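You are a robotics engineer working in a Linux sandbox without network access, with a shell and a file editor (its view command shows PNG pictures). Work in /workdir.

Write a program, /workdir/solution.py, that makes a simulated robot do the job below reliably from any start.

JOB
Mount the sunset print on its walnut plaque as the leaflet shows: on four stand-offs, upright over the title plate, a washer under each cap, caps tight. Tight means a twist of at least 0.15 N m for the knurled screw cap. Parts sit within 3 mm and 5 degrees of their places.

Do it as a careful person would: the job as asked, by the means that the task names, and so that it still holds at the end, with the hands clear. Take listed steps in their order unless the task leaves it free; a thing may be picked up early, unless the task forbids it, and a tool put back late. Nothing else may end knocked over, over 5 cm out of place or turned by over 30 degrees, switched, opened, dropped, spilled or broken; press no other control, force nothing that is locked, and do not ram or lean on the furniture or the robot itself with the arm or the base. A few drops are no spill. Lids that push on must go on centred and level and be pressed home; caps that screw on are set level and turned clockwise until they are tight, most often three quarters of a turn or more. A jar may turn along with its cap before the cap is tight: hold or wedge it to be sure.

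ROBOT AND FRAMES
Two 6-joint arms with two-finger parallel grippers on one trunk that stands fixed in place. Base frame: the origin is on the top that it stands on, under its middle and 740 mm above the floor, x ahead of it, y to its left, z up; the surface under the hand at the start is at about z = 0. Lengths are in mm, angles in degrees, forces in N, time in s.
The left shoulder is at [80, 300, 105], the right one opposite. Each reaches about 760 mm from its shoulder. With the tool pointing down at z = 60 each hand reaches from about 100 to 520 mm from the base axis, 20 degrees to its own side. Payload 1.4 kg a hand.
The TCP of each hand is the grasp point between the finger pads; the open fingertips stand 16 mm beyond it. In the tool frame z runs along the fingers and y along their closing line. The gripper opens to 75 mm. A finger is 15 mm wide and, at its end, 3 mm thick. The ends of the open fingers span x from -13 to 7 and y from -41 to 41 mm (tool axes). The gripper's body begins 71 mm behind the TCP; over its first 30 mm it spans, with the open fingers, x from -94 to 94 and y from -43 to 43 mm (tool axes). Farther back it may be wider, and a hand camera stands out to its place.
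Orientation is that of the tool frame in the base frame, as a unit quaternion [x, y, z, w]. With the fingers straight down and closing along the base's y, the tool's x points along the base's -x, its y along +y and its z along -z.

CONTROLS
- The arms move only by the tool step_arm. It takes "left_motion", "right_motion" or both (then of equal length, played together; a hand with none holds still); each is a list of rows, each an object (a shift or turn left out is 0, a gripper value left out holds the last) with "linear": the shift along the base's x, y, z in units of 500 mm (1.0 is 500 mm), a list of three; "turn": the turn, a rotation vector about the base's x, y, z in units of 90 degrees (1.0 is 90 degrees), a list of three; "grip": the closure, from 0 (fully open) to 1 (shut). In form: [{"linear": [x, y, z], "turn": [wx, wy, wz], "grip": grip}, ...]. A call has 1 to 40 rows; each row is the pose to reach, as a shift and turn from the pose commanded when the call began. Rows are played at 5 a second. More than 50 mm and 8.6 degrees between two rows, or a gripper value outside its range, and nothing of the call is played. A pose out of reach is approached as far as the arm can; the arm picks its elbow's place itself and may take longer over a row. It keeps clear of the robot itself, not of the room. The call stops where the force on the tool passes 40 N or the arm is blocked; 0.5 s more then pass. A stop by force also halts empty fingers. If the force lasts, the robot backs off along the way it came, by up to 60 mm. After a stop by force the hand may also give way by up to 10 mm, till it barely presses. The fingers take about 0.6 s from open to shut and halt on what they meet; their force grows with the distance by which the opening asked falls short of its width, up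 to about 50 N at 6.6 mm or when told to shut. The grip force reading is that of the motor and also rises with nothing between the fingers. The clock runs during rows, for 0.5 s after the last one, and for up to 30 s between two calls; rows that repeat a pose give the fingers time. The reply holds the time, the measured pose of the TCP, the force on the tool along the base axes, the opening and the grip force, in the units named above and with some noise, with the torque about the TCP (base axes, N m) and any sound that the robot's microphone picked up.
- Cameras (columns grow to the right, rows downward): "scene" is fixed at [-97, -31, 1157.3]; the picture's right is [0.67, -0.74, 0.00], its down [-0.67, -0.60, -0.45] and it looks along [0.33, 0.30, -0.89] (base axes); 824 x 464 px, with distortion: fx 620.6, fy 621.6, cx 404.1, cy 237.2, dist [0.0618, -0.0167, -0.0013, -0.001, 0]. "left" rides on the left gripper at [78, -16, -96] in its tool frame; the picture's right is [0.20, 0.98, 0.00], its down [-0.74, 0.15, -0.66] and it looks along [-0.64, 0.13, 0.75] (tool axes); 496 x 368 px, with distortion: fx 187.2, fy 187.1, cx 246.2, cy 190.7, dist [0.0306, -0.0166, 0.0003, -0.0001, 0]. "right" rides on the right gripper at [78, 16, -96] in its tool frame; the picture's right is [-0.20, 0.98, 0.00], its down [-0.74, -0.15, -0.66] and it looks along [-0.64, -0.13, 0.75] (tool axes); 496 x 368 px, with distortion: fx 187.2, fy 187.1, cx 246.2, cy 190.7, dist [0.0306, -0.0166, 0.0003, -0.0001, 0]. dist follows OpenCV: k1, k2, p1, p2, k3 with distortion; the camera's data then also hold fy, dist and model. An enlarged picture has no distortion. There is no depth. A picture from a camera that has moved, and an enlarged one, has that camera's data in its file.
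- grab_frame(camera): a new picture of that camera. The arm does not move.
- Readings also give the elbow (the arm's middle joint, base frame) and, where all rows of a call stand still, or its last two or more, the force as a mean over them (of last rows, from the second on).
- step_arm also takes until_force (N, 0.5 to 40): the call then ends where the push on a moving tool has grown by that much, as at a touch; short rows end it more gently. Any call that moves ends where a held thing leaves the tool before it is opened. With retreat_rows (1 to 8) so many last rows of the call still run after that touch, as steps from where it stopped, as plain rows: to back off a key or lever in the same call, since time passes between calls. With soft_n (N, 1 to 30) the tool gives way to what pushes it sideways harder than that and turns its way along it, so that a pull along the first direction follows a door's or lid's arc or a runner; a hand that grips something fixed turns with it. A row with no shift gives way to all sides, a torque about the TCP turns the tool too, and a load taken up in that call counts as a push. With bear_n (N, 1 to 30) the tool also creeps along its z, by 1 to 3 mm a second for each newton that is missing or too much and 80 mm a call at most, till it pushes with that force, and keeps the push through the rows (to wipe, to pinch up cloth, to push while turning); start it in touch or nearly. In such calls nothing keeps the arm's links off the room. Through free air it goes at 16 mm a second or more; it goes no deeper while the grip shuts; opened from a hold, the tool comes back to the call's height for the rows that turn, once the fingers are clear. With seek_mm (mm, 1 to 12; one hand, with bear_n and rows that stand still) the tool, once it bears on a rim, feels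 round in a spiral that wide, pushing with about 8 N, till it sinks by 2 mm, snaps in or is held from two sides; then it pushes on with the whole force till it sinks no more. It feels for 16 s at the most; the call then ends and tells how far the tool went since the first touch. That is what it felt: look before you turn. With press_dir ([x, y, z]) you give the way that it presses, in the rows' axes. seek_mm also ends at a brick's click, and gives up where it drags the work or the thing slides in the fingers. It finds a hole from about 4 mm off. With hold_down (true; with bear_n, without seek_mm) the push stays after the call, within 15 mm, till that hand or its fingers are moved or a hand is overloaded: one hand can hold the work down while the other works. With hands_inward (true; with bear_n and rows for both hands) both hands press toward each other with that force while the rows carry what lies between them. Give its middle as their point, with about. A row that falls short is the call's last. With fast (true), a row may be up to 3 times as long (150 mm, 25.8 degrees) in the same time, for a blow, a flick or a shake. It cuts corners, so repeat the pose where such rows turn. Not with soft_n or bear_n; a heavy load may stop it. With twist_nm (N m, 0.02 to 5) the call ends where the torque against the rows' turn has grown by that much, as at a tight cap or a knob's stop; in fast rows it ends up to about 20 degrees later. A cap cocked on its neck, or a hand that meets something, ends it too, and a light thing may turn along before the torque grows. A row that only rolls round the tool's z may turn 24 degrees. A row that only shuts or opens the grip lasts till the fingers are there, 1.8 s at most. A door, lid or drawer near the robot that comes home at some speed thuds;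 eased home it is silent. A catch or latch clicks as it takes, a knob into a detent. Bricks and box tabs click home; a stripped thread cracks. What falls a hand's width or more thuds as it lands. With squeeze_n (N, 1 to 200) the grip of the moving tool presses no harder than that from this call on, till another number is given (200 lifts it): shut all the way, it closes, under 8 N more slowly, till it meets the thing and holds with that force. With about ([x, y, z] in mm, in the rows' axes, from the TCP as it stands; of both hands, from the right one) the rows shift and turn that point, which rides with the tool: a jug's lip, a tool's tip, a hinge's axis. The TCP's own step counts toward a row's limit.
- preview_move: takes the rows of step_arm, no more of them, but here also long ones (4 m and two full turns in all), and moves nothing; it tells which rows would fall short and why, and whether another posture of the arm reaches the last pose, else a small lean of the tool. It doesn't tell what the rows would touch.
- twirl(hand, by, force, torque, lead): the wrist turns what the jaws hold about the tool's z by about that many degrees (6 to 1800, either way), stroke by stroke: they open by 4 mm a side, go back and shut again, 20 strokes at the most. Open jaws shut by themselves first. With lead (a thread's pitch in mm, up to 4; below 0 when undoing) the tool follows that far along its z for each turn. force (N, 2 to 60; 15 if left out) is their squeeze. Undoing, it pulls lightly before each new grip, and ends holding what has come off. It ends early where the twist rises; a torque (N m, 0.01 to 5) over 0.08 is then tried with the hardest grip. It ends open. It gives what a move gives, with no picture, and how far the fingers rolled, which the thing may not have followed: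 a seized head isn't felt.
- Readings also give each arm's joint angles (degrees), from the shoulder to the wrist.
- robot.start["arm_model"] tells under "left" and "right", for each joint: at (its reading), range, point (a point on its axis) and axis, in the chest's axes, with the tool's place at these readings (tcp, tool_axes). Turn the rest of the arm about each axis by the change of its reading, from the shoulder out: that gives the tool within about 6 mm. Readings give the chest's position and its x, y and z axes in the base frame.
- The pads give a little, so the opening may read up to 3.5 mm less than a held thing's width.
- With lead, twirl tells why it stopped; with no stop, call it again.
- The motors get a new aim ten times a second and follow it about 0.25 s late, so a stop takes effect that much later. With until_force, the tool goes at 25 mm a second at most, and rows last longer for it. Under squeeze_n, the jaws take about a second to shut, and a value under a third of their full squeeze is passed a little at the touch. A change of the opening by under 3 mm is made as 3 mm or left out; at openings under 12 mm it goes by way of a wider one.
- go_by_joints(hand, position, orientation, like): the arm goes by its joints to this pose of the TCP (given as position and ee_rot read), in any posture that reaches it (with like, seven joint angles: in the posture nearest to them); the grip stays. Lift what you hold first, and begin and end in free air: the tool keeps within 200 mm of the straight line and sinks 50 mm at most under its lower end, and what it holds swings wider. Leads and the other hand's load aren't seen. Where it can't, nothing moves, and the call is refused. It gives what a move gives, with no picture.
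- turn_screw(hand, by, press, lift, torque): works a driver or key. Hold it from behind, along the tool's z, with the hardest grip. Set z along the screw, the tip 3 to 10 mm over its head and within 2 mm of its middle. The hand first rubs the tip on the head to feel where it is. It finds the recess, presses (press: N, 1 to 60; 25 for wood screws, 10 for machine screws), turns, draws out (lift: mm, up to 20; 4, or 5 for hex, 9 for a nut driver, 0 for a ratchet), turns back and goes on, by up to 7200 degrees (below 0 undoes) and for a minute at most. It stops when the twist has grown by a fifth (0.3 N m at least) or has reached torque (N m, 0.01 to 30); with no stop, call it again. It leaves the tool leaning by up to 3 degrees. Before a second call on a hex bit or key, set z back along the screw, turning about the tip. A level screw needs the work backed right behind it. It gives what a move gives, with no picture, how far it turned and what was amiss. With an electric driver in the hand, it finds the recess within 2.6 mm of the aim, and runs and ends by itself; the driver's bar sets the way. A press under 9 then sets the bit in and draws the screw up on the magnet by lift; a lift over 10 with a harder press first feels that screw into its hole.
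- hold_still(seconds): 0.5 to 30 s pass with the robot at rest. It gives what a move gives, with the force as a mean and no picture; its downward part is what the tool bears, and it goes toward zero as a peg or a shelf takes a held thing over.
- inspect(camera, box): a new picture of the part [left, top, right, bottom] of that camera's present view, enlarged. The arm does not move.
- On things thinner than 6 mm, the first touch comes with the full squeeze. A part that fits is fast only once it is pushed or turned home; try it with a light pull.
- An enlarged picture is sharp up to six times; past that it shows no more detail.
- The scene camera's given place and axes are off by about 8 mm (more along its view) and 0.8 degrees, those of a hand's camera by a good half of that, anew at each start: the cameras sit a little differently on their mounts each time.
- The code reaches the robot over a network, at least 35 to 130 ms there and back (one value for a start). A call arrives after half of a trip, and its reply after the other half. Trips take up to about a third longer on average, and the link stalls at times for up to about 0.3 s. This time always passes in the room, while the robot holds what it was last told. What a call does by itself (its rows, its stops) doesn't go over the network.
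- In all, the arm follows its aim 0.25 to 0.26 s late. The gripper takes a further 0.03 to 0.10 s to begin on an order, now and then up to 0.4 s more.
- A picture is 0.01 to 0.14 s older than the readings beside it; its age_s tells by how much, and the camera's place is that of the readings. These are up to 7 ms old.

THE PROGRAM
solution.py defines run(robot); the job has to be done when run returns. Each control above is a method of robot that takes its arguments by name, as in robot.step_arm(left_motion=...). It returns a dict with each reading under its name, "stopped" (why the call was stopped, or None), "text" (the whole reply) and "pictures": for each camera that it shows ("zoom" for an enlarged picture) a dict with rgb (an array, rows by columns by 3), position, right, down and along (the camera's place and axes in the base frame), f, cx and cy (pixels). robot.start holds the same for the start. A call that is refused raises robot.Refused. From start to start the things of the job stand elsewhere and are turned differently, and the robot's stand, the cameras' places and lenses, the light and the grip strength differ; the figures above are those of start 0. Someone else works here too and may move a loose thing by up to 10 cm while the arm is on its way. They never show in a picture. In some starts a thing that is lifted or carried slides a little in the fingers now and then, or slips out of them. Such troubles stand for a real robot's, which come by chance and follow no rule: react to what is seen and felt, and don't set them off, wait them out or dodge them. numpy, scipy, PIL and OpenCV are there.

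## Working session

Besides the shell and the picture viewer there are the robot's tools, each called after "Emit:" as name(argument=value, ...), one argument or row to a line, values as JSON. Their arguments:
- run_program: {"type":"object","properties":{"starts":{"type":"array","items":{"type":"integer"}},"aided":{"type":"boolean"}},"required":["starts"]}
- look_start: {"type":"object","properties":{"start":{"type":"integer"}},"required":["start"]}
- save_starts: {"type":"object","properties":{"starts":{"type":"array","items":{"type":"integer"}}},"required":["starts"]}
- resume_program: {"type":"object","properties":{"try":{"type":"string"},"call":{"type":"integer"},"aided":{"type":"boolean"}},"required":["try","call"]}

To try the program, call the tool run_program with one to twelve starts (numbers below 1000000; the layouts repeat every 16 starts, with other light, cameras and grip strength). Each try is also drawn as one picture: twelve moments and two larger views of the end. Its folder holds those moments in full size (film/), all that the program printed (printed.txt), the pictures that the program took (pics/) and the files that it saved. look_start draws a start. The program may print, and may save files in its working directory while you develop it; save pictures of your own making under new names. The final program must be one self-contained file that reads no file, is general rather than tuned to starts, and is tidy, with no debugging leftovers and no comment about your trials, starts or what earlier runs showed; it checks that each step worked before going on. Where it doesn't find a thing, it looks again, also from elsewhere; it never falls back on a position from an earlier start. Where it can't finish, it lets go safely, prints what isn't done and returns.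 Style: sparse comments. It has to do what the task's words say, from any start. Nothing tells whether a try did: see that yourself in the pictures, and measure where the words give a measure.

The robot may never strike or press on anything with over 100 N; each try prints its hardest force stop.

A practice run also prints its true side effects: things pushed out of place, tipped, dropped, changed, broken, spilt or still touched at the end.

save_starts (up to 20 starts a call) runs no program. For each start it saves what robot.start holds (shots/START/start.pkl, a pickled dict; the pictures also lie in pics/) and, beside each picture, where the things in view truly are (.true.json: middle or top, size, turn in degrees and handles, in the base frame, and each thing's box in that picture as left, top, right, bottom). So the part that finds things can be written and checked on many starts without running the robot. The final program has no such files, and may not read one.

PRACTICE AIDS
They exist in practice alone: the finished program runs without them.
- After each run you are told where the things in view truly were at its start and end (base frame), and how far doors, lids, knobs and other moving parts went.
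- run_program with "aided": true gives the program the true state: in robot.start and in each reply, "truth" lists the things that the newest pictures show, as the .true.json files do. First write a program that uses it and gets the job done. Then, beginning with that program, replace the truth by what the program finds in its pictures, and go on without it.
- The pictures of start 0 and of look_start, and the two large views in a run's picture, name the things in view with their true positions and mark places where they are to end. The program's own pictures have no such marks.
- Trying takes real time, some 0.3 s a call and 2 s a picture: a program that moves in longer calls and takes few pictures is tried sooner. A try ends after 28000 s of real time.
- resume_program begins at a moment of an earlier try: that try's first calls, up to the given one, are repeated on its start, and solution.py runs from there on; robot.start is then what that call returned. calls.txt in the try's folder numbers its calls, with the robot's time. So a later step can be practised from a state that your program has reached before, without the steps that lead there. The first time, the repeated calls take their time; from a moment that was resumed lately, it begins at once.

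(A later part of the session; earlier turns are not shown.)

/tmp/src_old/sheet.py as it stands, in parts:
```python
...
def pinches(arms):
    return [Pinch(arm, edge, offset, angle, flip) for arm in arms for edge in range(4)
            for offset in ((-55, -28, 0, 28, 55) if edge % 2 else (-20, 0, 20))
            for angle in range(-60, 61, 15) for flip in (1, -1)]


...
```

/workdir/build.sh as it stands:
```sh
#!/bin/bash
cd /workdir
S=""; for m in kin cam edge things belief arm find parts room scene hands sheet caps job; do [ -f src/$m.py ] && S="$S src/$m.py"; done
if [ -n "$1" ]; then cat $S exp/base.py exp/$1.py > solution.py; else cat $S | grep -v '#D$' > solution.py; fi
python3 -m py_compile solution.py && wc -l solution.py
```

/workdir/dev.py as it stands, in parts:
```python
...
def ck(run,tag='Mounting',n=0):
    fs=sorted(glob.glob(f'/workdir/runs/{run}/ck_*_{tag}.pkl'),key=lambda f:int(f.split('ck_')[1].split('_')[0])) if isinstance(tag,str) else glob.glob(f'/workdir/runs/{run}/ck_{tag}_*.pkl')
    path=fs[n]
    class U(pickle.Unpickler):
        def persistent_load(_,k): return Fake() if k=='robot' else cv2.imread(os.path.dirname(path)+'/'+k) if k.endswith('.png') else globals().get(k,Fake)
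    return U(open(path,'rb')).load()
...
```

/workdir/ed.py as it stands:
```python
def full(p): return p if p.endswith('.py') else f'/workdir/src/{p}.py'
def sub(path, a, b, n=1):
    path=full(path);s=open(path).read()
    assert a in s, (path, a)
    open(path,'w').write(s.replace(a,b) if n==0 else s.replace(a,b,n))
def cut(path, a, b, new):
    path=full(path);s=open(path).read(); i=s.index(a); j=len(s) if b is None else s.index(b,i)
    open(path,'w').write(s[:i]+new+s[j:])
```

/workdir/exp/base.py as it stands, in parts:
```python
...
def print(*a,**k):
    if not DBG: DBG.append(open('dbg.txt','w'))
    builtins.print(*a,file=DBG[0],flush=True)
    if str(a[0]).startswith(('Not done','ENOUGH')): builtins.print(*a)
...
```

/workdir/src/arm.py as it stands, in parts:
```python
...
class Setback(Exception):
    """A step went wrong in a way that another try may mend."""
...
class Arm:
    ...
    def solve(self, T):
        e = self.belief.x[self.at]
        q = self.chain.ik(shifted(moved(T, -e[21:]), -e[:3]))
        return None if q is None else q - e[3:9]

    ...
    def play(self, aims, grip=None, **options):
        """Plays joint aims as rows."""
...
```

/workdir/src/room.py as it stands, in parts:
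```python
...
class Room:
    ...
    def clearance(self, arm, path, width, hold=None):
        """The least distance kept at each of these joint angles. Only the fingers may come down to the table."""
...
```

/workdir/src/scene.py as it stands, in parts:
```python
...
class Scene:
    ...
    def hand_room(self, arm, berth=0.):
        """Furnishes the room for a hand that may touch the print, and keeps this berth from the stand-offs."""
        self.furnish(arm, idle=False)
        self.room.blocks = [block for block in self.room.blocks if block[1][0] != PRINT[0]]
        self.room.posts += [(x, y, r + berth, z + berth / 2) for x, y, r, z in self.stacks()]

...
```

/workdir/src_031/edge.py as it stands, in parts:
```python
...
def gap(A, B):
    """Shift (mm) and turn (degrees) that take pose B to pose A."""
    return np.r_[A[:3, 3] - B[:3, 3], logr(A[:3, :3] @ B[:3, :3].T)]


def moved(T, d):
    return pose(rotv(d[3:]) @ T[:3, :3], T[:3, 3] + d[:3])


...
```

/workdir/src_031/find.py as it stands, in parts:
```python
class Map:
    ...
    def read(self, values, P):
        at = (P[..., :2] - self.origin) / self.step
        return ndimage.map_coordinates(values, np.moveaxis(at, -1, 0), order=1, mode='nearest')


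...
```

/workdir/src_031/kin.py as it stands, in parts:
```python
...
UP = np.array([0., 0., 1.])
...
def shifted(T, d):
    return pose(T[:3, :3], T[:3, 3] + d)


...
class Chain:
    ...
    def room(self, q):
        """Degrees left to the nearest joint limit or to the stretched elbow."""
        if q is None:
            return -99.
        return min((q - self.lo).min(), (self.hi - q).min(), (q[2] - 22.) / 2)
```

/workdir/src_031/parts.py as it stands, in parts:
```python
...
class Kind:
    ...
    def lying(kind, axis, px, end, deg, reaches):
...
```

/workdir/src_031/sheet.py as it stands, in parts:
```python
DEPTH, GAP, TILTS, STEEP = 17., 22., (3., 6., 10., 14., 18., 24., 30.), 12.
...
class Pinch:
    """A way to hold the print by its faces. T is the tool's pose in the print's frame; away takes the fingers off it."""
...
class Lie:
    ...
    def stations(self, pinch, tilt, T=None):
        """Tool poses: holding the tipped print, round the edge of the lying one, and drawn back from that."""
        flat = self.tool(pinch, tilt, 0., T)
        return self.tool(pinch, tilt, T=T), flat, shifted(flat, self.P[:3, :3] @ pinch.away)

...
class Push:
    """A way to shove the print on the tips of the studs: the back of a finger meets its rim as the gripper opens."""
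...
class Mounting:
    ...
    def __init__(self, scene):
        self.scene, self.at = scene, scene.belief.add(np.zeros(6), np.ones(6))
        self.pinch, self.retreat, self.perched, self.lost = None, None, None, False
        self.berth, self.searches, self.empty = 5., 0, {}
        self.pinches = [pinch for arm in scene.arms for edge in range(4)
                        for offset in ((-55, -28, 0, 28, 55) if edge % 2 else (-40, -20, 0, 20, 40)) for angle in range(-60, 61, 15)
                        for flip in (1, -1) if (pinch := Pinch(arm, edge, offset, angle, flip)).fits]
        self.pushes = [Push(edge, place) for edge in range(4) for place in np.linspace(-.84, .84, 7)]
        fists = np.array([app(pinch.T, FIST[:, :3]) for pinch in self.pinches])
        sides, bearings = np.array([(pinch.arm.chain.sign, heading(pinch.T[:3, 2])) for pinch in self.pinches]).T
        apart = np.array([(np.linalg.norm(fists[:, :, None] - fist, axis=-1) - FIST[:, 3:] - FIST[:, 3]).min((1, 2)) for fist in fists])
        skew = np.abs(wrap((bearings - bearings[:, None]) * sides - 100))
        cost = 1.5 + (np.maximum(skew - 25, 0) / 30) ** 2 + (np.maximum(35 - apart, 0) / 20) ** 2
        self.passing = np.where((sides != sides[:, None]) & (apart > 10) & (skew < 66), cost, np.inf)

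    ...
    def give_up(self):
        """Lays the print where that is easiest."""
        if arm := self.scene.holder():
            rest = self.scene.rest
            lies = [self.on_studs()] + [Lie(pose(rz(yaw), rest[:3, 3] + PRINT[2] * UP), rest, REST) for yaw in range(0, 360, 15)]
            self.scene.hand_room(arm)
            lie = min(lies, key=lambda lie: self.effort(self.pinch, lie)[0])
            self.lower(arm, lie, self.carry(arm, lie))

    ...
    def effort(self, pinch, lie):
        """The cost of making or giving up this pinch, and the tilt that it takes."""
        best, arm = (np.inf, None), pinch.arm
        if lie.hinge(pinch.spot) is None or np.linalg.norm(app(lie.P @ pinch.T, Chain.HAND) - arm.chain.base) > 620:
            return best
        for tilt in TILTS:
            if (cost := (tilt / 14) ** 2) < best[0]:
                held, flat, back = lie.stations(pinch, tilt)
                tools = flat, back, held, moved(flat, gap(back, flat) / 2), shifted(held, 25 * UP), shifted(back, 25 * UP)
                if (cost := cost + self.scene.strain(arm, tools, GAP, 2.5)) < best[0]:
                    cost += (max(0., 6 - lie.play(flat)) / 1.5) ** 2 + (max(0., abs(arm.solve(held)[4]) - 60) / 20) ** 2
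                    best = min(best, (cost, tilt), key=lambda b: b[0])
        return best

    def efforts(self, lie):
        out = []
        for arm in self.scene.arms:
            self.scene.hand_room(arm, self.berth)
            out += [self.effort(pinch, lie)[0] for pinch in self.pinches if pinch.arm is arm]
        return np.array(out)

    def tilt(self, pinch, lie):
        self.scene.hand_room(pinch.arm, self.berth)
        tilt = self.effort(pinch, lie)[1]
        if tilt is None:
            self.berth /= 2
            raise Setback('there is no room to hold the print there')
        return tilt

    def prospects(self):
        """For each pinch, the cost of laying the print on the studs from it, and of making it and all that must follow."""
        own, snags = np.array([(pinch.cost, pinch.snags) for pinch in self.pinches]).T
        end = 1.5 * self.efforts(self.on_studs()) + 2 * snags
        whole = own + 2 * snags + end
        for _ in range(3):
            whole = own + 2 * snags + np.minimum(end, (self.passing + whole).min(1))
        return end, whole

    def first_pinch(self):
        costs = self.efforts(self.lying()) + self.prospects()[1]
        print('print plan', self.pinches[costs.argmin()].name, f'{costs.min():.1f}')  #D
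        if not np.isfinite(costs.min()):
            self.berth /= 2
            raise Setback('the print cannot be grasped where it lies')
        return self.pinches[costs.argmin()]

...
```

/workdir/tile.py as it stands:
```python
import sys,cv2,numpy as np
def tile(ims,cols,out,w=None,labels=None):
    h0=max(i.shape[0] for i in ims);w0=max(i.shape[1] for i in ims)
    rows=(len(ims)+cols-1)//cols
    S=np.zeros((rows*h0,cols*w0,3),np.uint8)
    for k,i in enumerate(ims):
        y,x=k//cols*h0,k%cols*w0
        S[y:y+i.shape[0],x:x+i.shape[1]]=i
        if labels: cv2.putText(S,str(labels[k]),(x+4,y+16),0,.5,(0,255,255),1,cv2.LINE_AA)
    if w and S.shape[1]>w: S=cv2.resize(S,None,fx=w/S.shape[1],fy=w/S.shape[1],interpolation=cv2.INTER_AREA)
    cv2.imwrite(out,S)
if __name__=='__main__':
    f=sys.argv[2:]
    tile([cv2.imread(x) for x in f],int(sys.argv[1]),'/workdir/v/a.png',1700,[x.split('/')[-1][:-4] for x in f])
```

View /workdir/runs/031_start111/pics/000_scene.png

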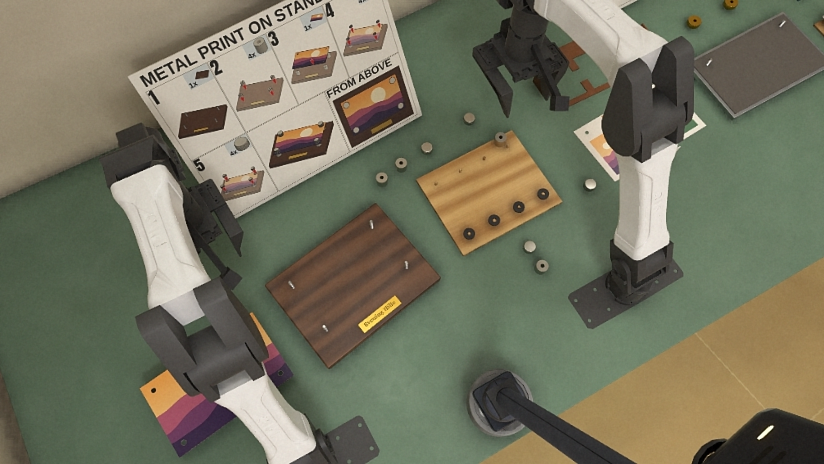

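```bash
cd /workdir && cat > t38.py <<'E'
exec(open('dev.py').read())
TILTS=(3.,6.,10.,14.,18.,21.,24.,27.,30.,34.)
run=sys.argv[1]
S,st=ck(run);M=st[0][1]
P=[p for arm in S.arms for edge in range(4) for offset in (range(-80,81,10) if edge%2 else range(-50,51,5)) for angle in np.arange(-60,61,7.5) for flip in (1,-1) if (p:=Pinch(arm,edge,offset,angle,flip)).fits]
print(len(P));M.pinches=P
for berth in (5.,0.):
    M.berth=berth;lie=M.lying();e=M.efforts(lie)
    print('berth',berth,np.isfinite(e).sum())
    for i in np.argsort(e+[p.cost for p in P])[:14]:
        if np.isfinite(e[i]):
            p=P[i];t=M.tilt(p,lie);held,flat,back=lie.stations(p,t);S.hand_room(p.arm,0.)
            cl=S.room.clearance(p.arm,[p.arm.solve(T) for T in (flat,back,held)],GAP)
            print('  ',p.name,f'{e[i]:.1f} own {p.cost:.1f} tilt',t,'clear',cl.round(1),'play',round(lie.play(flat),1),p.arm.solve(flat).round())
E
python3 t38.py 031_start111 | sed 's/np.float64//g'
```

```text
4288
berth 5.0 14
   ('r', 2, 35, (-22.5), -1) 3.0 own 1.2 tilt 21.0 clear [5.3 5.3 3.5] play 6.7 [ 83.  41. 109. -44.  -9. -98.]
   ('r', 2, -20, (-15.0), 1) 9.0 own 0.2 tilt 34.0 clear [ 4.1 11.9 51.4] play 3.8 [64. 44. 86. -9. 13. 69.]
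   ('r', 2, 40, (-7.5), -1) 8.1 own 1.0 tilt 34.0 clear [5.7 4.8 6.6] play 4.2 [  78.   36.  102.  -17.    9. -103.]
   ('r', 2, -15, (-15.0), 1) 9.3 own 0.1 tilt 34.0 clear [ 4.1  8.1 47.4] play 3.8 [64. 43. 87. -9. 12. 69.]
   ('r', 2, -35, (-22.5), 1) 9.0 own 0.5 tilt 34.0 clear [ 6.2  7.6 48.1] play 3.5 [ 65.  43.  88. -13.   5.  70.]
   ('r', 2, -30, (-22.5), 1) 9.4 own 0.4 tilt 34.0 clear [ 6.5 12.1 43.8] play 3.5 [ 65.  42.  89. -13.   4.  70.]
   ('r', 2, -45, (-30.0), 1) 9.3 own 0.8 tilt 34.0 clear [ 7.9  5.8 42.8] play 3.3 [ 66.  42.  91. -17.  -4.  71.]
   ('r', 2, -40, (-30.0), 1) 9.4 own 0.7 tilt 34.0 clear [ 8.4 10.6 38.3] play 3.3 [ 67.  42.  91. -17.  -4.  71.]
   ('r', 2, -40, (-22.5), 1) 10.0 own 0.5 tilt 34.0 clear [ 6.   3.  52.4] play 3.5 [ 64.  43.  87. -12.   5.  70.]
   ('l', 2, -45, (-30.0), -1) 9.3 own 1.5 tilt 34.0 clear [ 7.3  6.  34.4] play 3.3 [-38.  13. 128.  56.  56. -36.]
   ('l', 2, -40, (-30.0), -1) 9.5 own 1.4 tilt 34.0 clear [ 7.7 10.3 30.4] play 3.3 [-39.  12. 128.  57.  56. -38.]
   ('r', 2, -50, (-37.5), 1) 10.2 own 1.1 tilt 34.0 clear [ 3.5  8.5 33.1] play 3.2 [ 69.  42.  92. -21. -13.  72.]
   ('l', 2, -35, (-22.5), -1) 10.4 own 1.2 tilt 34.0 clear [ 5.5  7.7 36.5] play 3.5 [-37.  17. 122.  65.  52. -42.]
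   ('l', 2, -50, (-37.5), -1) 10.4 own 1.8 tilt 34.0 clear [ 3.1  8.7 28.8] play 3.2 [-40.   7. 135.  45.  60. -29.]
berth 0.0 23
   ('r', 2, 40, (-15.0), -1) 2.3 own 1.1 tilt 21.0 clear [ 7.1  6.2 11.6] play 6.9 [ 80.  39. 111. -43.   1. -98.]
   ('r', 2, 45, (-7.5), -1) 2.5 own 1.1 tilt 18.0 clear [ 3.6  3.3 20.1] play 7.7 [ 77.  39. 113. -47.  11. -98.]
   ('r', 2, 30, (-22.5), -1) 2.8 own 1.1 tilt 21.0 clear [5.3 4.1 7.5] play 6.7 [ 82.  42. 109. -44.  -8. -98.]
   ('r', 2, 35, (-22.5), -1) 3.0 own 1.2 tilt 21.0 clear [5.3 5.3 3.5] play 6.7 [ 83.  41. 109. -44.  -9. -98.]
   ('r', 2, 35, (-15.0), -1) 6.0 own 1.0 tilt 30.0 clear [8.3 3.5 4.6] play 4.8 [  80.   37.  105.  -26.   -0. -101.]
   ('r', 2, 40, (-7.5), -1) 6.0 own 1.0 tilt 30.0 clear [ 5.3  2.8 12.1] play 5.1 [  77.   36.  106.  -24.    9. -102.]
   ('r', 2, 30, (-15.0), -1) 6.5 own 1.0 tilt 30.0 clear [5.4 2.5 8.9] play 4.8 [  79.   37.  105.  -26.    0. -101.]
   ('r', 2, -35, (-30.0), 1) 6.9 own 0.6 tilt 30.0 clear [ 2.9  5.9 38. ] play 4.3 [ 67.  42.  96. -25.  -3.  73.]
   ('r', 2, -15, (-15.0), 1) 8.6 own 0.1 tilt 34.0 clear [ 4.1  8.1 47.4] play 3.8 [64. 43. 87. -9. 12. 69.]
   ('r', 2, -30, (-22.5), 1) 8.7 own 0.4 tilt 34.0 clear [ 6.5 12.1 43.8] play 3.5 [ 65.  42.  89. -13.   4.  70.]
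   ('r', 2, -20, (-15.0), 1) 9.0 own 0.2 tilt 34.0 clear [ 4.1 11.9 51.4] play 3.8 [64. 44. 86. -9. 13. 69.]
   ('r', 2, -25, (-22.5), 1) 8.9 own 0.3 tilt 34.0 clear [ 6.7  8.7 39.6] play 3.5 [ 66.  42.  90. -14.   4.  71.]
   ('r', 2, -10, (-15.0), 1) 9.2 own 0.1 tilt 34.0 clear [ 4.   4.9 43.5] play 3.8 [ 65.  42.  88. -10.  12.  70.]
   ('r', 2, -35, (-22.5), 1) 9.0 own 0.5 tilt 34.0 clear [ 6.2  7.6 48.1] play 3.5 [ 65.  43.  88. -13.   5.  70.]
```

```bash
cd /workdir && cat > t39.py <<'E'
exec(open('dev.py').read())
for run in sys.argv[1:]:
  S,st=ck(run);M=st[0][1];lie=M.lying()
  for nm in ((2,40,-15,-1),(2,35,-22.5,-1),(2,35,-20,-1),(2,38,-18,-1)):
    p=Pinch(S.right,*nm)
    for t in (18,20,22,24):
        held,flat,back=lie.stations(p,t);tools=flat,back,held,moved(flat,gap(back,flat)/2),shifted(held,25*UP),shifted(back,25*UP)
        out=[]
        for b in (0.,5.):
            S.hand_room(p.arm,b);out.append(S.room.clearance(p.arm,[p.arm.solve(T) for T in tools],GAP).round(1))
        print(run,nm,t,*out,round(lie.play(flat),1))
E
python3 t39.py 031_start111 031_start127
```

```text
031_start111 (2, 40, -15, -1) 18 [ 2.5  2.5 15.2  2.5 15.2 11.9] [ 2.5  1.2 15.2  2.5 15.2 11.7] 7.5
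031_start111 (2, 40, -15, -1) 20 [ 5.5  5.5 12.8  5.5 12.8 12.1] [ 5.5  1.2 12.8  3.7 12.8 12.1] 7.1
031_start111 (2, 40, -15, -1) 22 [ 8.6  6.2 10.3  8.6 10.3 11.9] [ 6.5  1.2 10.3  3.6 10.3 11.9] 6.6
031_start111 (2, 40, -15, -1) 24 [11.4  6.2  7.8  8.5  7.8 11.7] [ 6.4  1.2  7.8  3.5  7.8 11.7] 6.2
031_start111 (2, 35, -22.5, -1) 18 [ 0.9  1.   6.5  0.9  6.5 14.1] [ 0.9  1.   6.5  0.9  6.5 12.7] 7.4
031_start111 (2, 35, -22.5, -1) 20 [ 3.8  3.9  4.5  3.8  4.5 14.2] [ 3.8  3.9  4.5  3.8  4.5 14.2] 6.9
031_start111 (2, 35, -22.5, -1) 22 [ 6.7  6.8  2.5  6.7  2.5 14. ] [ 6.7  4.1  2.5  6.7  2.5 14. ] 6.5
031_start111 (2, 35, -22.5, -1) 24 [ 8.9  9.1  0.5  9.6  0.5 13.6] [ 8.9  4.1  0.5  7.5  0.5 13.6] 6.0
031_start111 (2, 35, -20, -1) 18 [ 1.5  1.5 10.3  1.5 10.3 11.8] [ 1.5  1.5 10.3  1.5 10.3 11.6] 7.4
031_start111 (2, 35, -20, -1) 20 [ 4.4  4.4  8.3  4.4  8.3 12. ] [ 4.4  1.5  8.3  4.4  8.3 12. ] 7.0
031_start111 (2, 35, -20, -1) 22 [ 7.4  6.5  6.1  7.4  6.1 11.7] [ 7.4  1.5  6.1  4.7  6.1 11.7] 6.5
031_start111 (2, 35, -20, -1) 24 [10.4  6.5  4.   9.6  4.  11.3] [ 8.7  1.5  4.   4.6  4.  11.3] 6.0
031_start111 (2, 38, -18, -1) 18 [ 1.9  1.9 11.4  1.9 11.4 12.8] [ 1.9  1.9 11.4  1.9 11.4 12. ] 7.5
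031_start111 (2, 38, -18, -1) 20 [ 4.9  4.9  9.2  4.9  9.2 13. ] [ 4.9  2.4  9.2  4.9  9.2 13. ] 7.0
031_start111 (2, 38, -18, -1) 22 [ 7.9  7.4  6.9  7.9  6.9 12.7] [ 7.9  2.4  6.9  5.2  6.9 12.7] 6.6
031_start111 (2, 38, -18, -1) 24 [10.9  7.4  4.6 10.1  4.6 12.4] [ 8.7  2.4  4.6  5.1  4.6 12.4] 6.1
031_start127 (2, 40, -15, -1) 18 [ 2.5  2.5 15.   2.5 15.  10.7] [ 2.5 -0.5 15.   2.4 15.  10.7] 7.5
031_start127 (2, 40, -15, -1) 20 [ 5.6  4.6 12.6  5.6 12.6 10.5] [ 5.2 -0.4 12.6  2.3 12.6 10.5] 7.1
031_start127 (2, 40, -15, -1) 22 [ 8.6  4.6 10.2  7.1 10.2 10.3] [ 5.  -0.4 10.2  2.1 10.2 10.3] 6.6
031_start127 (2, 40, -15, -1) 24 [ 9.9  4.6  7.7  7.   7.7 10.4] [ 4.9 -0.4  7.7  2.   7.7 10.4] 6.2
031_start127 (2, 35, -22.5, -1) 18 [ 1.   1.   6.2  1.   6.2 12.5] [ 1.   1.   6.2  1.   6.2 11.9] 7.4
031_start127 (2, 35, -22.5, -1) 20 [ 3.9  3.9  4.3  3.9  4.3 12.8] [ 3.9  2.5  4.3  3.9  4.3 12.8] 6.9
031_start127 (2, 35, -22.5, -1) 22 [ 6.8  6.8  2.3  6.8  2.3 12.4] [ 6.8  2.5  2.3  6.1  2.3 12.4] 6.5
031_start127 (2, 35, -22.5, -1) 24 [ 8.6  7.5  0.3  9.7  0.3 12. ] [ 8.6  2.5  0.3  6.   0.3 12. ] 6.0
031_start127 (2, 35, -20, -1) 18 [ 1.5  1.5 10.1  1.5 10.1 10.7] [ 1.5 -0.1 10.1  1.5 10.1 10.7] 7.4
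031_start127 (2, 35, -20, -1) 20 [ 4.5  4.5  8.1  4.5  8.1 10.4] [ 4.5 -0.1  8.1  3.4  8.1 10.4] 7.0
031_start127 (2, 35, -20, -1) 22 [ 7.4  4.9  6.   7.4  6.  10.1] [ 7.3 -0.1  6.   3.2  6.  10.1] 6.5
031_start127 (2, 35, -20, -1) 24 [10.4  4.9  3.8  8.1  3.8 10.7] [ 7.2 -0.1  3.8  3.1  3.8 10.7] 6.1
031_start127 (2, 38, -18, -1) 18 [ 1.9  1.9 11.2  1.9 11.2 11.4] [ 1.9  0.7 11.2  1.9 11.2 11.4] 7.5
031_start127 (2, 38, -18, -1) 20 [ 4.9  4.9  9.   4.9  9.  11.4] [ 4.9  0.7  9.   3.8  9.  11.4] 7.0
031_start127 (2, 38, -18, -1) 22 [ 7.9  5.8  6.7  7.9  6.7 11.1] [ 7.3  0.8  6.7  3.7  6.7 11.1] 6.6
031_start127 (2, 38, -18, -1) 24 [11.   5.8  4.4  8.6  4.4 10.8] [ 7.2  0.8  4.4  3.6  4.4 10.8] 6.1
```

```bash
cd /workdir && grep -n "berth\|hand_room" src/*.py && python3 - <<'E'
from ed import *
sub('sheet',"""        for tilt in TILTS:
            if (cost := (tilt / 14) ** 2) < best[0]:
                held, flat, back""","""        for berth, tilt in itertools.product((5., 0.), TILTS):
            if (cost := (tilt / 14) ** 2 + (5 - berth) / 2) < best[0]:
                self.scene.hand_room(arm, berth)
                held, flat, back""")
cut('sheet',"    def efforts(","    def prospects(",'''    def efforts(self, lie):
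        return np.array([self.effort(pinch, lie)[0] for pinch in self.pinches])

    def tilt(self, pinch, lie):
        if (tilt := self.effort(pinch, lie)[1]) is None:
            raise Setback('there is no room to hold the print there')
        return tilt

''')
sub('sheet',"""            self.berth /= 2
""","")
sub('sheet',"self.berth, self.searches, self.empty = 5., 0, {}","self.searches, self.empty = 0, {}")
sub('sheet',"""            self.scene.hand_room(arm)
            lie = min(""","""            lie = min(""")
E
grep -n "berth\|hand_room" src/*.py; cat > t37.py <<'E'
exec(open('dev.py').read())
for run in sys.argv[1:]:
    S,st=ck(run);M=st[0][1];t=time.time()
    e=M.efforts(M.lying());end,w=M.prospects();c=e+w
    print(run,[(M.pinches[i].name,round(e[i],1),round(w[i],1),M.tilt(M.pinches[i],M.lying())) for i in np.argsort(c)[:3] if np.isfinite(c[i])], 'take-able',np.isfinite(e).sum(),'lay-able',np.isfinite(end).sum(),f'{time.time()-t:.0f}s',flush=True)
E
(python3 t37.py 031_start111 031_start127 031_start143 029_start{96..101} > /tmp/a.txt &); python3 t37.py 029_start{102..107} 031_start{113,114,118} | sed 's/np.float64//g'; sleep 20; sed 's/np.float64//g' /tmp/a.txt; grep -h "print plan" runs/029_start{96..107}/dbg.txt
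```

```text
src/scene.py:112:    def hand_room(self, arm, berth=0.):
src/scene.py:113:        """Furnishes the room for a hand that may touch the print, and keeps this berth from the stand-offs."""
src/scene.py:116:        self.room.posts += [(x, y, r + berth, z + berth / 2) for x, y, r, z in self.stacks()]
src/sheet.py:117:        self.berth, self.searches, self.empty = 5., 0, {}
src/sheet.py:165:            self.scene.hand_room(arm)
src/sheet.py:193:            self.scene.hand_room(arm, self.berth)
src/sheet.py:198:        self.scene.hand_room(pinch.arm, self.berth)
src/sheet.py:201:            self.berth /= 2
src/sheet.py:218:            self.berth /= 2
src/sheet.py:247:                    scene.hand_room(pinch.arm)
src/sheet.py:456:            scene.hand_room(arm)
src/scene.py:112:    def hand_room(self, arm, berth=0.):
src/scene.py:113:        """Furnishes the room for a hand that may touch the print, and keeps this berth from the stand-offs."""
src/scene.py:116:        self.room.posts += [(x, y, r + berth, z + berth / 2) for x, y, r, z in self.stacks()]
src/sheet.py:180:        for berth, tilt in itertools.product((5., 0.), TILTS):
src/sheet.py:181:            if (cost := (tilt / 14) ** 2 + (5 - berth) / 2) < best[0]:
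src/sheet.py:182:                self.scene.hand_room(arm, berth)
src/sheet.py:239:                    scene.hand_room(pinch.arm)
src/sheet.py:448:            scene.hand_room(arm)
029_start102 [(('l', 1, 28, 30, 1), (0.6), (1.4), 10.0), (('l', 1, 55, 30, 1), (0.6), (1.9), 10.0), (('l', 1, 0, 30, 1), (1.2), (1.3), 14.0)] take-able 33 lay-able 29 8s
029_start103 [(('l', 1, 55, -15, 1), (1.2), (4.9), 14.0), (('l', 1, 28, -15, 1), (2.2), (4.4), 18.0), (('l', 2, -20, -30, -1), (3.9), (2.9), 24.0)] take-able 20 lay-able 49 12s
029_start104 [(('l', 1, -28, 15, 1), (3.7), (2.6), 24.0), (('l', 1, 0, 30, 1), (3.8), (2.7), 24.0), (('l', 1, -28, 30, 1), (3.8), (2.9), 24.0)] take-able 32 lay-able 40 11s
029_start105 [(('l', 2, 0, 15, -1), (2.6), (4.3), 18.0), (('l', 2, 20, 15, -1), (3.2), (4.4), 24.0), (('l', 2, -20, 15, -1), (3.2), (4.4), 24.0)] take-able 35 lay-able 27 10s
029_start106 [(('l', 1, 0, 0, 1), (0.9), (3.1), 6.0), (('l', 1, 28, 0, 1), (0.9), (3.2), 6.0), (('l', 1, -28, 0, 1), (0.9), (3.2), 10.0)] take-able 51 lay-able 42 9s
029_start107 [(('l', 2, -40, 30, -1), (6.3), (4.9), 30.0), (('l', 1, 0, 15, 1), (2.6), (8.8), 18.0), (('l', 1, 28, 15, 1), (2.6), (9.0), 18.0)] take-able 16 lay-able 31 11s
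031_start113 [(('l', 1, 0, 15, 1), (1.3), (3.2), 14.0), (('l', 1, 28, 15, 1), (1.3), (3.4), 14.0), (('l', 1, 0, 0, 1), (2.0), (3.1), 18.0)] take-able 42 lay-able 26 9s
031_start114 [(('r', 2, 0, -30, 1), (3.6), (3.0), 24.0), (('r', 2, 20, -30, 1), (3.0), (4.1), 24.0), (('r', 2, 0, -45, 1), (3.0), (4.1), 24.0)] take-able 13 lay-able 42 14s
031_start118 [(('l', 1, 0, 30, 1), (1.9), (1.3), 14.0), (('l', 1, 28, 30, 1), (1.9), (1.5), 14.0), (('l', 1, 0, 15, 1), (1.3), (2.3), 14.0)] take-able 33 lay-able 28 7s
031_start111 [(('r', 2, 40, -15, -1), (5.5), (5.8), 24.0)] take-able 1 lay-able 34 16s
031_start127 [(('r', 2, 40, -15, -1), (5.8), (5.8), 24.0)] take-able 1 lay-able 32 17s
031_start143 [(('r', 2, 40, -15, -1), (5.8), (5.8), 24.0)] take-able 1 lay-able 33 16s
029_start96 [(('l', 1, 0, 0, 1), (1.1), (3.4), 14.0), (('l', 1, -28, 0, 1), (1.1), (3.6), 14.0), (('l', 1, 28, 15, 1), (0.8), (3.9), 10.0)] take-able 34 lay-able 46 9s
029_start97 [(('l', 1, 0, 15, 1), (1.1), (3.2), 10.0), (('l', 1, 28, 15, 1), (1.1), (3.4), 10.0), (('l', 1, 55, 15, 1), (1.1), (3.8), 10.0)] take-able 40 lay-able 26 10s
029_start98 [(('r', 2, 0, -30, 1), (3.6), (2.8), 24.0), (('r', 2, 0, -45, 1), (3.0), (4.0), 24.0), (('r', 2, -20, -45, 1), (3.0), (4.0), 24.0)] take-able 13 lay-able 44 14s
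029_start99 [(('l', 2, -20, 0, 1), (1.8), (7.9), 18.0), (('l', 2, 20, 15, 1), (1.9), (8.3), 18.0), (('l', 2, 0, 15, 1), (1.9), (8.3), 18.0)] take-able 17 lay-able 20 7s
029_start100 [(('r', 2, 0, 0, 1), (1.7), (3.6), 18.0), (('r', 2, -20, 0, 1), (0.8), (6.1), 10.0), (('r', 2, -40, -15, 1), (0.5), (6.4), 10.0)] take-able 11 lay-able 25 14s
029_start101 [(('l', 1, -28, -15, -1), (2.5), (4.4), 18.0), (('l', 1, -55, -15, -1), (2.6), (4.5), 18.0), (('l', 1, 0, -15, -1), (2.5), (5.3), 18.0)] take-able 49 lay-able 45 8s
print plan ('l', 1, 0, 0, 1) 4.5
print plan ('l', 1, 0, 15, 1) 4.3
print plan ('r', 2, 0, -30, 1) 6.4
print plan ('l', 2, 0, 0, 1) 9.6
print plan ('r', 2, 0, 0, 1) 5.3
print plan ('l', 1, -28, -15, -1) 6.9
print plan ('l', 1, 28, 30, 1) 2.0
print plan ('l', 1, 55, -15, 1) 6.1
print plan ('l', 1, -28, 15, 1) 6.3
print plan ('l', 2, 0, 15, -1) 6.8
print plan ('l', 1, 0, 0, 1) 3.9
print plan ('l', 2, -40, 30, -1) 11.1
```

```bash
cd /workdir && python3 - <<'E'
from ed import *
cut('sheet',"        self.searches, self.empty = 0, {}","        fists = ",'''        self.searches, self.empty, self.dead_ends = 0, {}, 0
        self.pushes = [Push(edge, place) for edge in range(4) for place in np.linspace(-.84, .84, 7)]
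        self.list_pinches(0)

    def list_pinches(self, shift):
        """The pinches to choose from, and the cost of passing the print from each to each."""
        self.pinches = [pinch for arm in self.scene.arms for edge in range(4)
                        for offset in ((-55, -28, 0, 28, 55) if edge % 2 else (-40, -20, 0, 20, 40)) for angle in range(-60, 61, 15)
                        for flip in (1, -1) if (pinch := Pinch(arm, edge, offset + 5 * shift, angle + 7 * shift, flip)).fits]
''')
sub('sheet',"""        if not np.isfinite(costs.min()):
""","""        if not np.isfinite(costs.min()):
            self.dead_ends += 1
            self.list_pinches((0, -1, 1)[self.dead_ends % 3])
""")
E
sed -n 110,135p src/sheet.py; sed -n 400,530p src/sheet.py; cat exp/full.py; cat res.sh
```

```text
    """Brings the print from its rest onto the studs, if need be from hand to hand."""
    SLIP, WIDE, TIPS, FALL = vec(6., 6., .5, 1.5, 1.5, 3.), 38., STUDS[0, 2] + 1., SEAT[2] - STUDS[0, 2] - 1.
    THREADINGS = vec((0, 0, 0, 0), (1, 1, 1, 1), *(np.roll((1, 1, 0, 0), k) for k in range(4)))

    def __init__(self, scene):
        self.scene, self.at = scene, scene.belief.add(np.zeros(6), np.ones(6))
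        self.pinch, self.retreat, self.perched, self.lost = None, None, None, False
        self.searches, self.empty, self.dead_ends = 0, {}, 0
        self.pushes = [Push(edge, place) for edge in range(4) for place in np.linspace(-.84, .84, 7)]
        self.list_pinches(0)

    def list_pinches(self, shift):
        """The pinches to choose from, and the cost of passing the print from each to each."""
        self.pinches = [pinch for arm in self.scene.arms for edge in range(4)
                        for offset in ((-55, -28, 0, 28, 55) if edge % 2 else (-40, -20, 0, 20, 40)) for angle in range(-60, 61, 15)
                        for flip in (1, -1) if (pinch := Pinch(arm, edge, offset + 5 * shift, angle + 7 * shift, flip)).fits]
        fists = np.array([app(pinch.T, FIST[:, :3]) for pinch in self.pinches])
        sides, bearings = np.array([(pinch.arm.chain.sign, heading(pinch.T[:3, 2])) for pinch in self.pinches]).T
        apart = np.array([(np.linalg.norm(fists[:, :, None] - fist, axis=-1) - FIST[:, 3:] - FIST[:, 3]).min((1, 2)) for fist in fists])
        skew = np.abs(wrap((bearings - bearings[:, None]) * sides - 100))
        cost = 1.5 + (np.maximum(skew - 25, 0) / 30) ** 2 + (np.maximum(35 - apart, 0) / 20) ** 2
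        self.passing = np.where((sides != sides[:, None]) & (apart > 10) & (skew < 66), cost, np.inf)

    def step(self):
        """Does what comes next. Tells whether the print is mounted."""
        arm = self.scene.holder()
        self.lower(arm, self.on_studs(), tilt)
        self.perch(pose(p=vec(*SEAT[:2], self.TIPS)))

    def perch(self, T):
        """Takes a first look at the print on the studs."""
        self.perched = Sheet(self.at, self.scene.plaque, T, np.zeros(3), np.ones(6))
        self.review(6.)

    def review(self, shift):
        """Looks from above whether the print has dropped onto the stand-offs, still rests on studs, or has left them."""
        scene, sheet, self.lost = self.scene, self.perched, True
        for _ in range(3):
            view = scene.regard(scene.arms, app(sheet.pose(), SHEET), 260.).zoom(sheet.pose()[:3, 3], 400)
            if self.follow_plaque(view, sheet, 3. + shift):
                break
        self.observe(view, shift)
        off = self.misses()
        if self.dropped() and np.abs(off[:, :2]).max() < 3:
            scene.mounted, scene.stack, scene.stray, self.perched = True, [SEAT[2]] * 4, None, None
        elif not within(app(inv(sheet.held()), STUDS), PRINT, 1.).all():
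            self.perched = None

    def observe(self, view, shift=0.):
        """Finds how the print lies, which may have shifted so far. Each hole is on the tip of its stud, or round its foot."""
        scene, sheet, guesses, self.lost = self.scene, self.perched, [], True
        if shift:
            scene.belief.loosen(self.at, (shift, shift, 6., 4., 3., shift / 2))
            level = pose(rz(heading(sheet.pose()[:3, 0])), (*sheet.pose()[:2, 3], 0.))
            lies = [(np.eye(3), self.TIPS), (np.eye(3), SEAT[2])] + [(R(s * a), 45.7) for R, a in ((rx, 6.5), (ry, 3.7)) for s in (-1, 1)]
            guesses = [level @ pose(R, z * UP) for R, z in lies]
        if not sheet.locate(view, guesses):
            scene.robot.stash('seated', view, P=sheet.pose(), plaque=scene.plaque.pose(), stack=list(self.scene.stack))  #D
            raise Setback('the print is not where it was')
        print('  holes', self.misses().round(1).tolist())  #D
        through = min(self.THREADINGS, key=lambda t: np.abs(self.misses()[:, 2] - t * self.FALL).max())
        if shift and np.abs(self.misses()[:, 2] - through * self.FALL).max() < 4.5:
            noise = np.diag(np.c_[np.where(through, 1.2, 99.)[:, None] * (1, 1), [.3] * 4].ravel() ** 2)
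            scene.belief.learn(lambda x: (self.misses(x) - np.outer(through, self.FALL * UP)).ravel(), self.at, noise)
            print('  holes', self.misses().round(1).tolist(), through)  #D
        scene.robot.stash('seated', view, P=sheet.pose(), plaque=scene.plaque.pose(), stack=list(self.scene.stack))  #D
        scene.stray, self.lost = sheet.pose(), False

    def dropped(self):
        return self.misses()[:, 2].max() < .7 * self.FALL

    def misses(self, x=None):
        return app(self.perched.held(x), HOLES) - STUDS - UP

    def best_push(self):
        """The push that does most for its cost: push, arm, finger and lean."""
        scene, P, best = self.scene, self.perched.pose(), (np.inf,)
        gains = {push: push.reach(self.misses()) for push in self.pushes}
        most = max(.01, *(gain for _, gain in gains.values()))
        for arm in scene.arms:
            scene.hand_room(arm)
            for (push, (d, gain)), hand, lean in itertools.product(gains.items(), (1, -1), (0., 12., -12., 24., -24.)):
                T = push.tool(P, hand, lean)
                cost = 5 * (1 - gain / most) + (lean / 24) ** 2 + .7 * (arm in scene.parked) - T[:3, 0] @ (T[:3, 3] - P[:3, 3]) / 110
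                if gain > 0 and cost < best[0]:
                    cost += scene.strain(arm, [T, shifted(T, 25 * UP)], Push.NARROW + 10 + 2 * d)
                    best = min(best, (cost, push, arm, hand, lean), key=lambda b: b[0])
        if best[0] == np.inf:
            self.perched = None
            raise Setback('the print cannot be pushed into place')
        return best[1:]

    def nudge(self):
        """Shoves the print a little toward where its holes meet the studs."""
        scene, sheet = self.scene, self.perched
        push, arm, hand, lean = self.best_push()
        print('push', push.name, arm.side, hand, lean, np.round(push.reach(self.misses()), 1))  #D
        scene.park(scene.other(arm))
        scene.travel(arm, arm.solve(shifted(push.tool(sheet.pose(), hand, lean), 25 * UP)), Push.NARROW)
        for height in (12., 0.):
            self.observe(arm.look())
            arm.slide(shifted(push.tool(sheet.pose(), hand, lean), height * UP), 6., within=1.5)
        self.observe(arm.look(), .5)
        short, heights = 0., self.misses()[:, 2]
        for n in range(3):
            d = push.reach(self.misses())[0]
            if self.dropped() or n and (d < .7 or short > 1.5 or np.abs(self.misses()[:, 2] - heights).max() > 5):
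                break
            width = push.opening(sheet.pose(), arm.tool()) + 2 * (max(d, .8) + short)
            arm.widen(width)
            arm.grip(Push.NARROW, 2)
            self.observe(arm.look(), d / 2 + 1.)
            short = max(-2., (width - push.opening(sheet.pose(), arm.tool())) / 2)
            print(f'  pushed {d:.1f} at {width:.1f} short {short:.1f}', arm.aim - arm.q)  #D
        arm.rise(25.)
        self.review(2.)

    def find(self):
        """Searches for the print, which may lie anyhow: where it was last, and then all over the table."""
        scene, best, self.perched = self.scene, None, None
        scene.things = [thing for thing in scene.things if thing is not scene.print]
        (x, y), arms, views = self.lying().P[:2, 3], scene.arms, []
        self.searches += 1
        if self.searches > 1:
            (x, y, _), _ = matches(scene.search() + [scene.overhead.look()], print_pattern, 40., count=1)[0]
        for distance in (330., 260.):
            arm = scene.regard(arms, SHEET + (x, y, 40.), distance)
            arms, views = [arm], views + [arm.look()]
            (x, y, yaw), score = matches(views, print_pattern, 40., count=1)[0]
            print('  pattern', x, y, yaw, score)  #D
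            if score < .25:
                raise Setback('the print is not to be seen')
        for view, thing in itertools.product(views, scene.things):
            scene.follow(thing, view)
        for view in views:
            arm.place(view)
        for z, lean in itertools.product((41., 22., 55.), (vec(0, 0, 0), *(15 * circle(4)))):
            T = pose(rz(yaw) @ rotv(lean), views[0].on_plane(views[0].project(vec(x, y, 40.)), z))
            fit = track(views, print_model, T, doubt((15., 15., 15.), 10.), (24, 14, 8, 4, 2))
            best = fit if best is None or fit.hits() > best.hits() else best
        print(f'  found print {best.share():.2f} {best.hits()}', best.T[:3, 3], best.T[:3, 2])  #D
        for view in views: arm.robot.stash('sheet', view, P=best.T, plaque=None)  #D
        if best.share() < .65 or best.hits() < 100:
            raise Setback('the print is not to be seen')
        self.lost, self.searches, scene.stray, P = False, 0, best.T, best.T
        if np.abs(app(inv(scene.plaque.pose()) @ P, HOLES) - STUDS).max() < 18:
            self.perch(inv(scene.plaque.pose()) @ P)
        elif P[2, 2] > .998 and abs(P[2, 3] - PRINT[2]) < 4 and not within(app(inv(scene.plaque.pose()), P[:3, 3]), PLAQUE):
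            scene.stray = None
            scene.belief.reset(scene.print.at, (*P[:2, 3], heading(P[:3, 0])), (2., 2., 1.))
            scene.things.append(scene.print)
            if not within(app(inv(scene.rest), P[:3, 3]), REST):
                scene.rest = pose(scene.rest[:3, :3], (*P[:2, 3], 0.))
UNTIL=0;LIMIT=170
def main(r): real_run(r)
#!/bin/bash
# ./res.sh RUN CALL [UNTIL]: build a solution that resumes from the checkpoint of that call
cd /workdir; f=$(ls /workdir/runs/$1/ck_$2_*.pkl | tail -1)
cat > exp/res.py <<F
UNTIL=${3:-0}
def main(r): finish(*r.restore('$f'))
F
./build.sh res; echo $f
```

```bash
cd /workdir && ./build.sh full && python3 lint.py
```

```text
2898 solution.py
globals? {}
attrs? {'block_diag': 'track', 'go_by_joints': 'settle', 'equations': 'hand_faces', '__traceback__': 'carry_out'}
unused ['glob', 'io', 'persistent_id', 'persistent_load', 'restore', 'show', 'sys']
```

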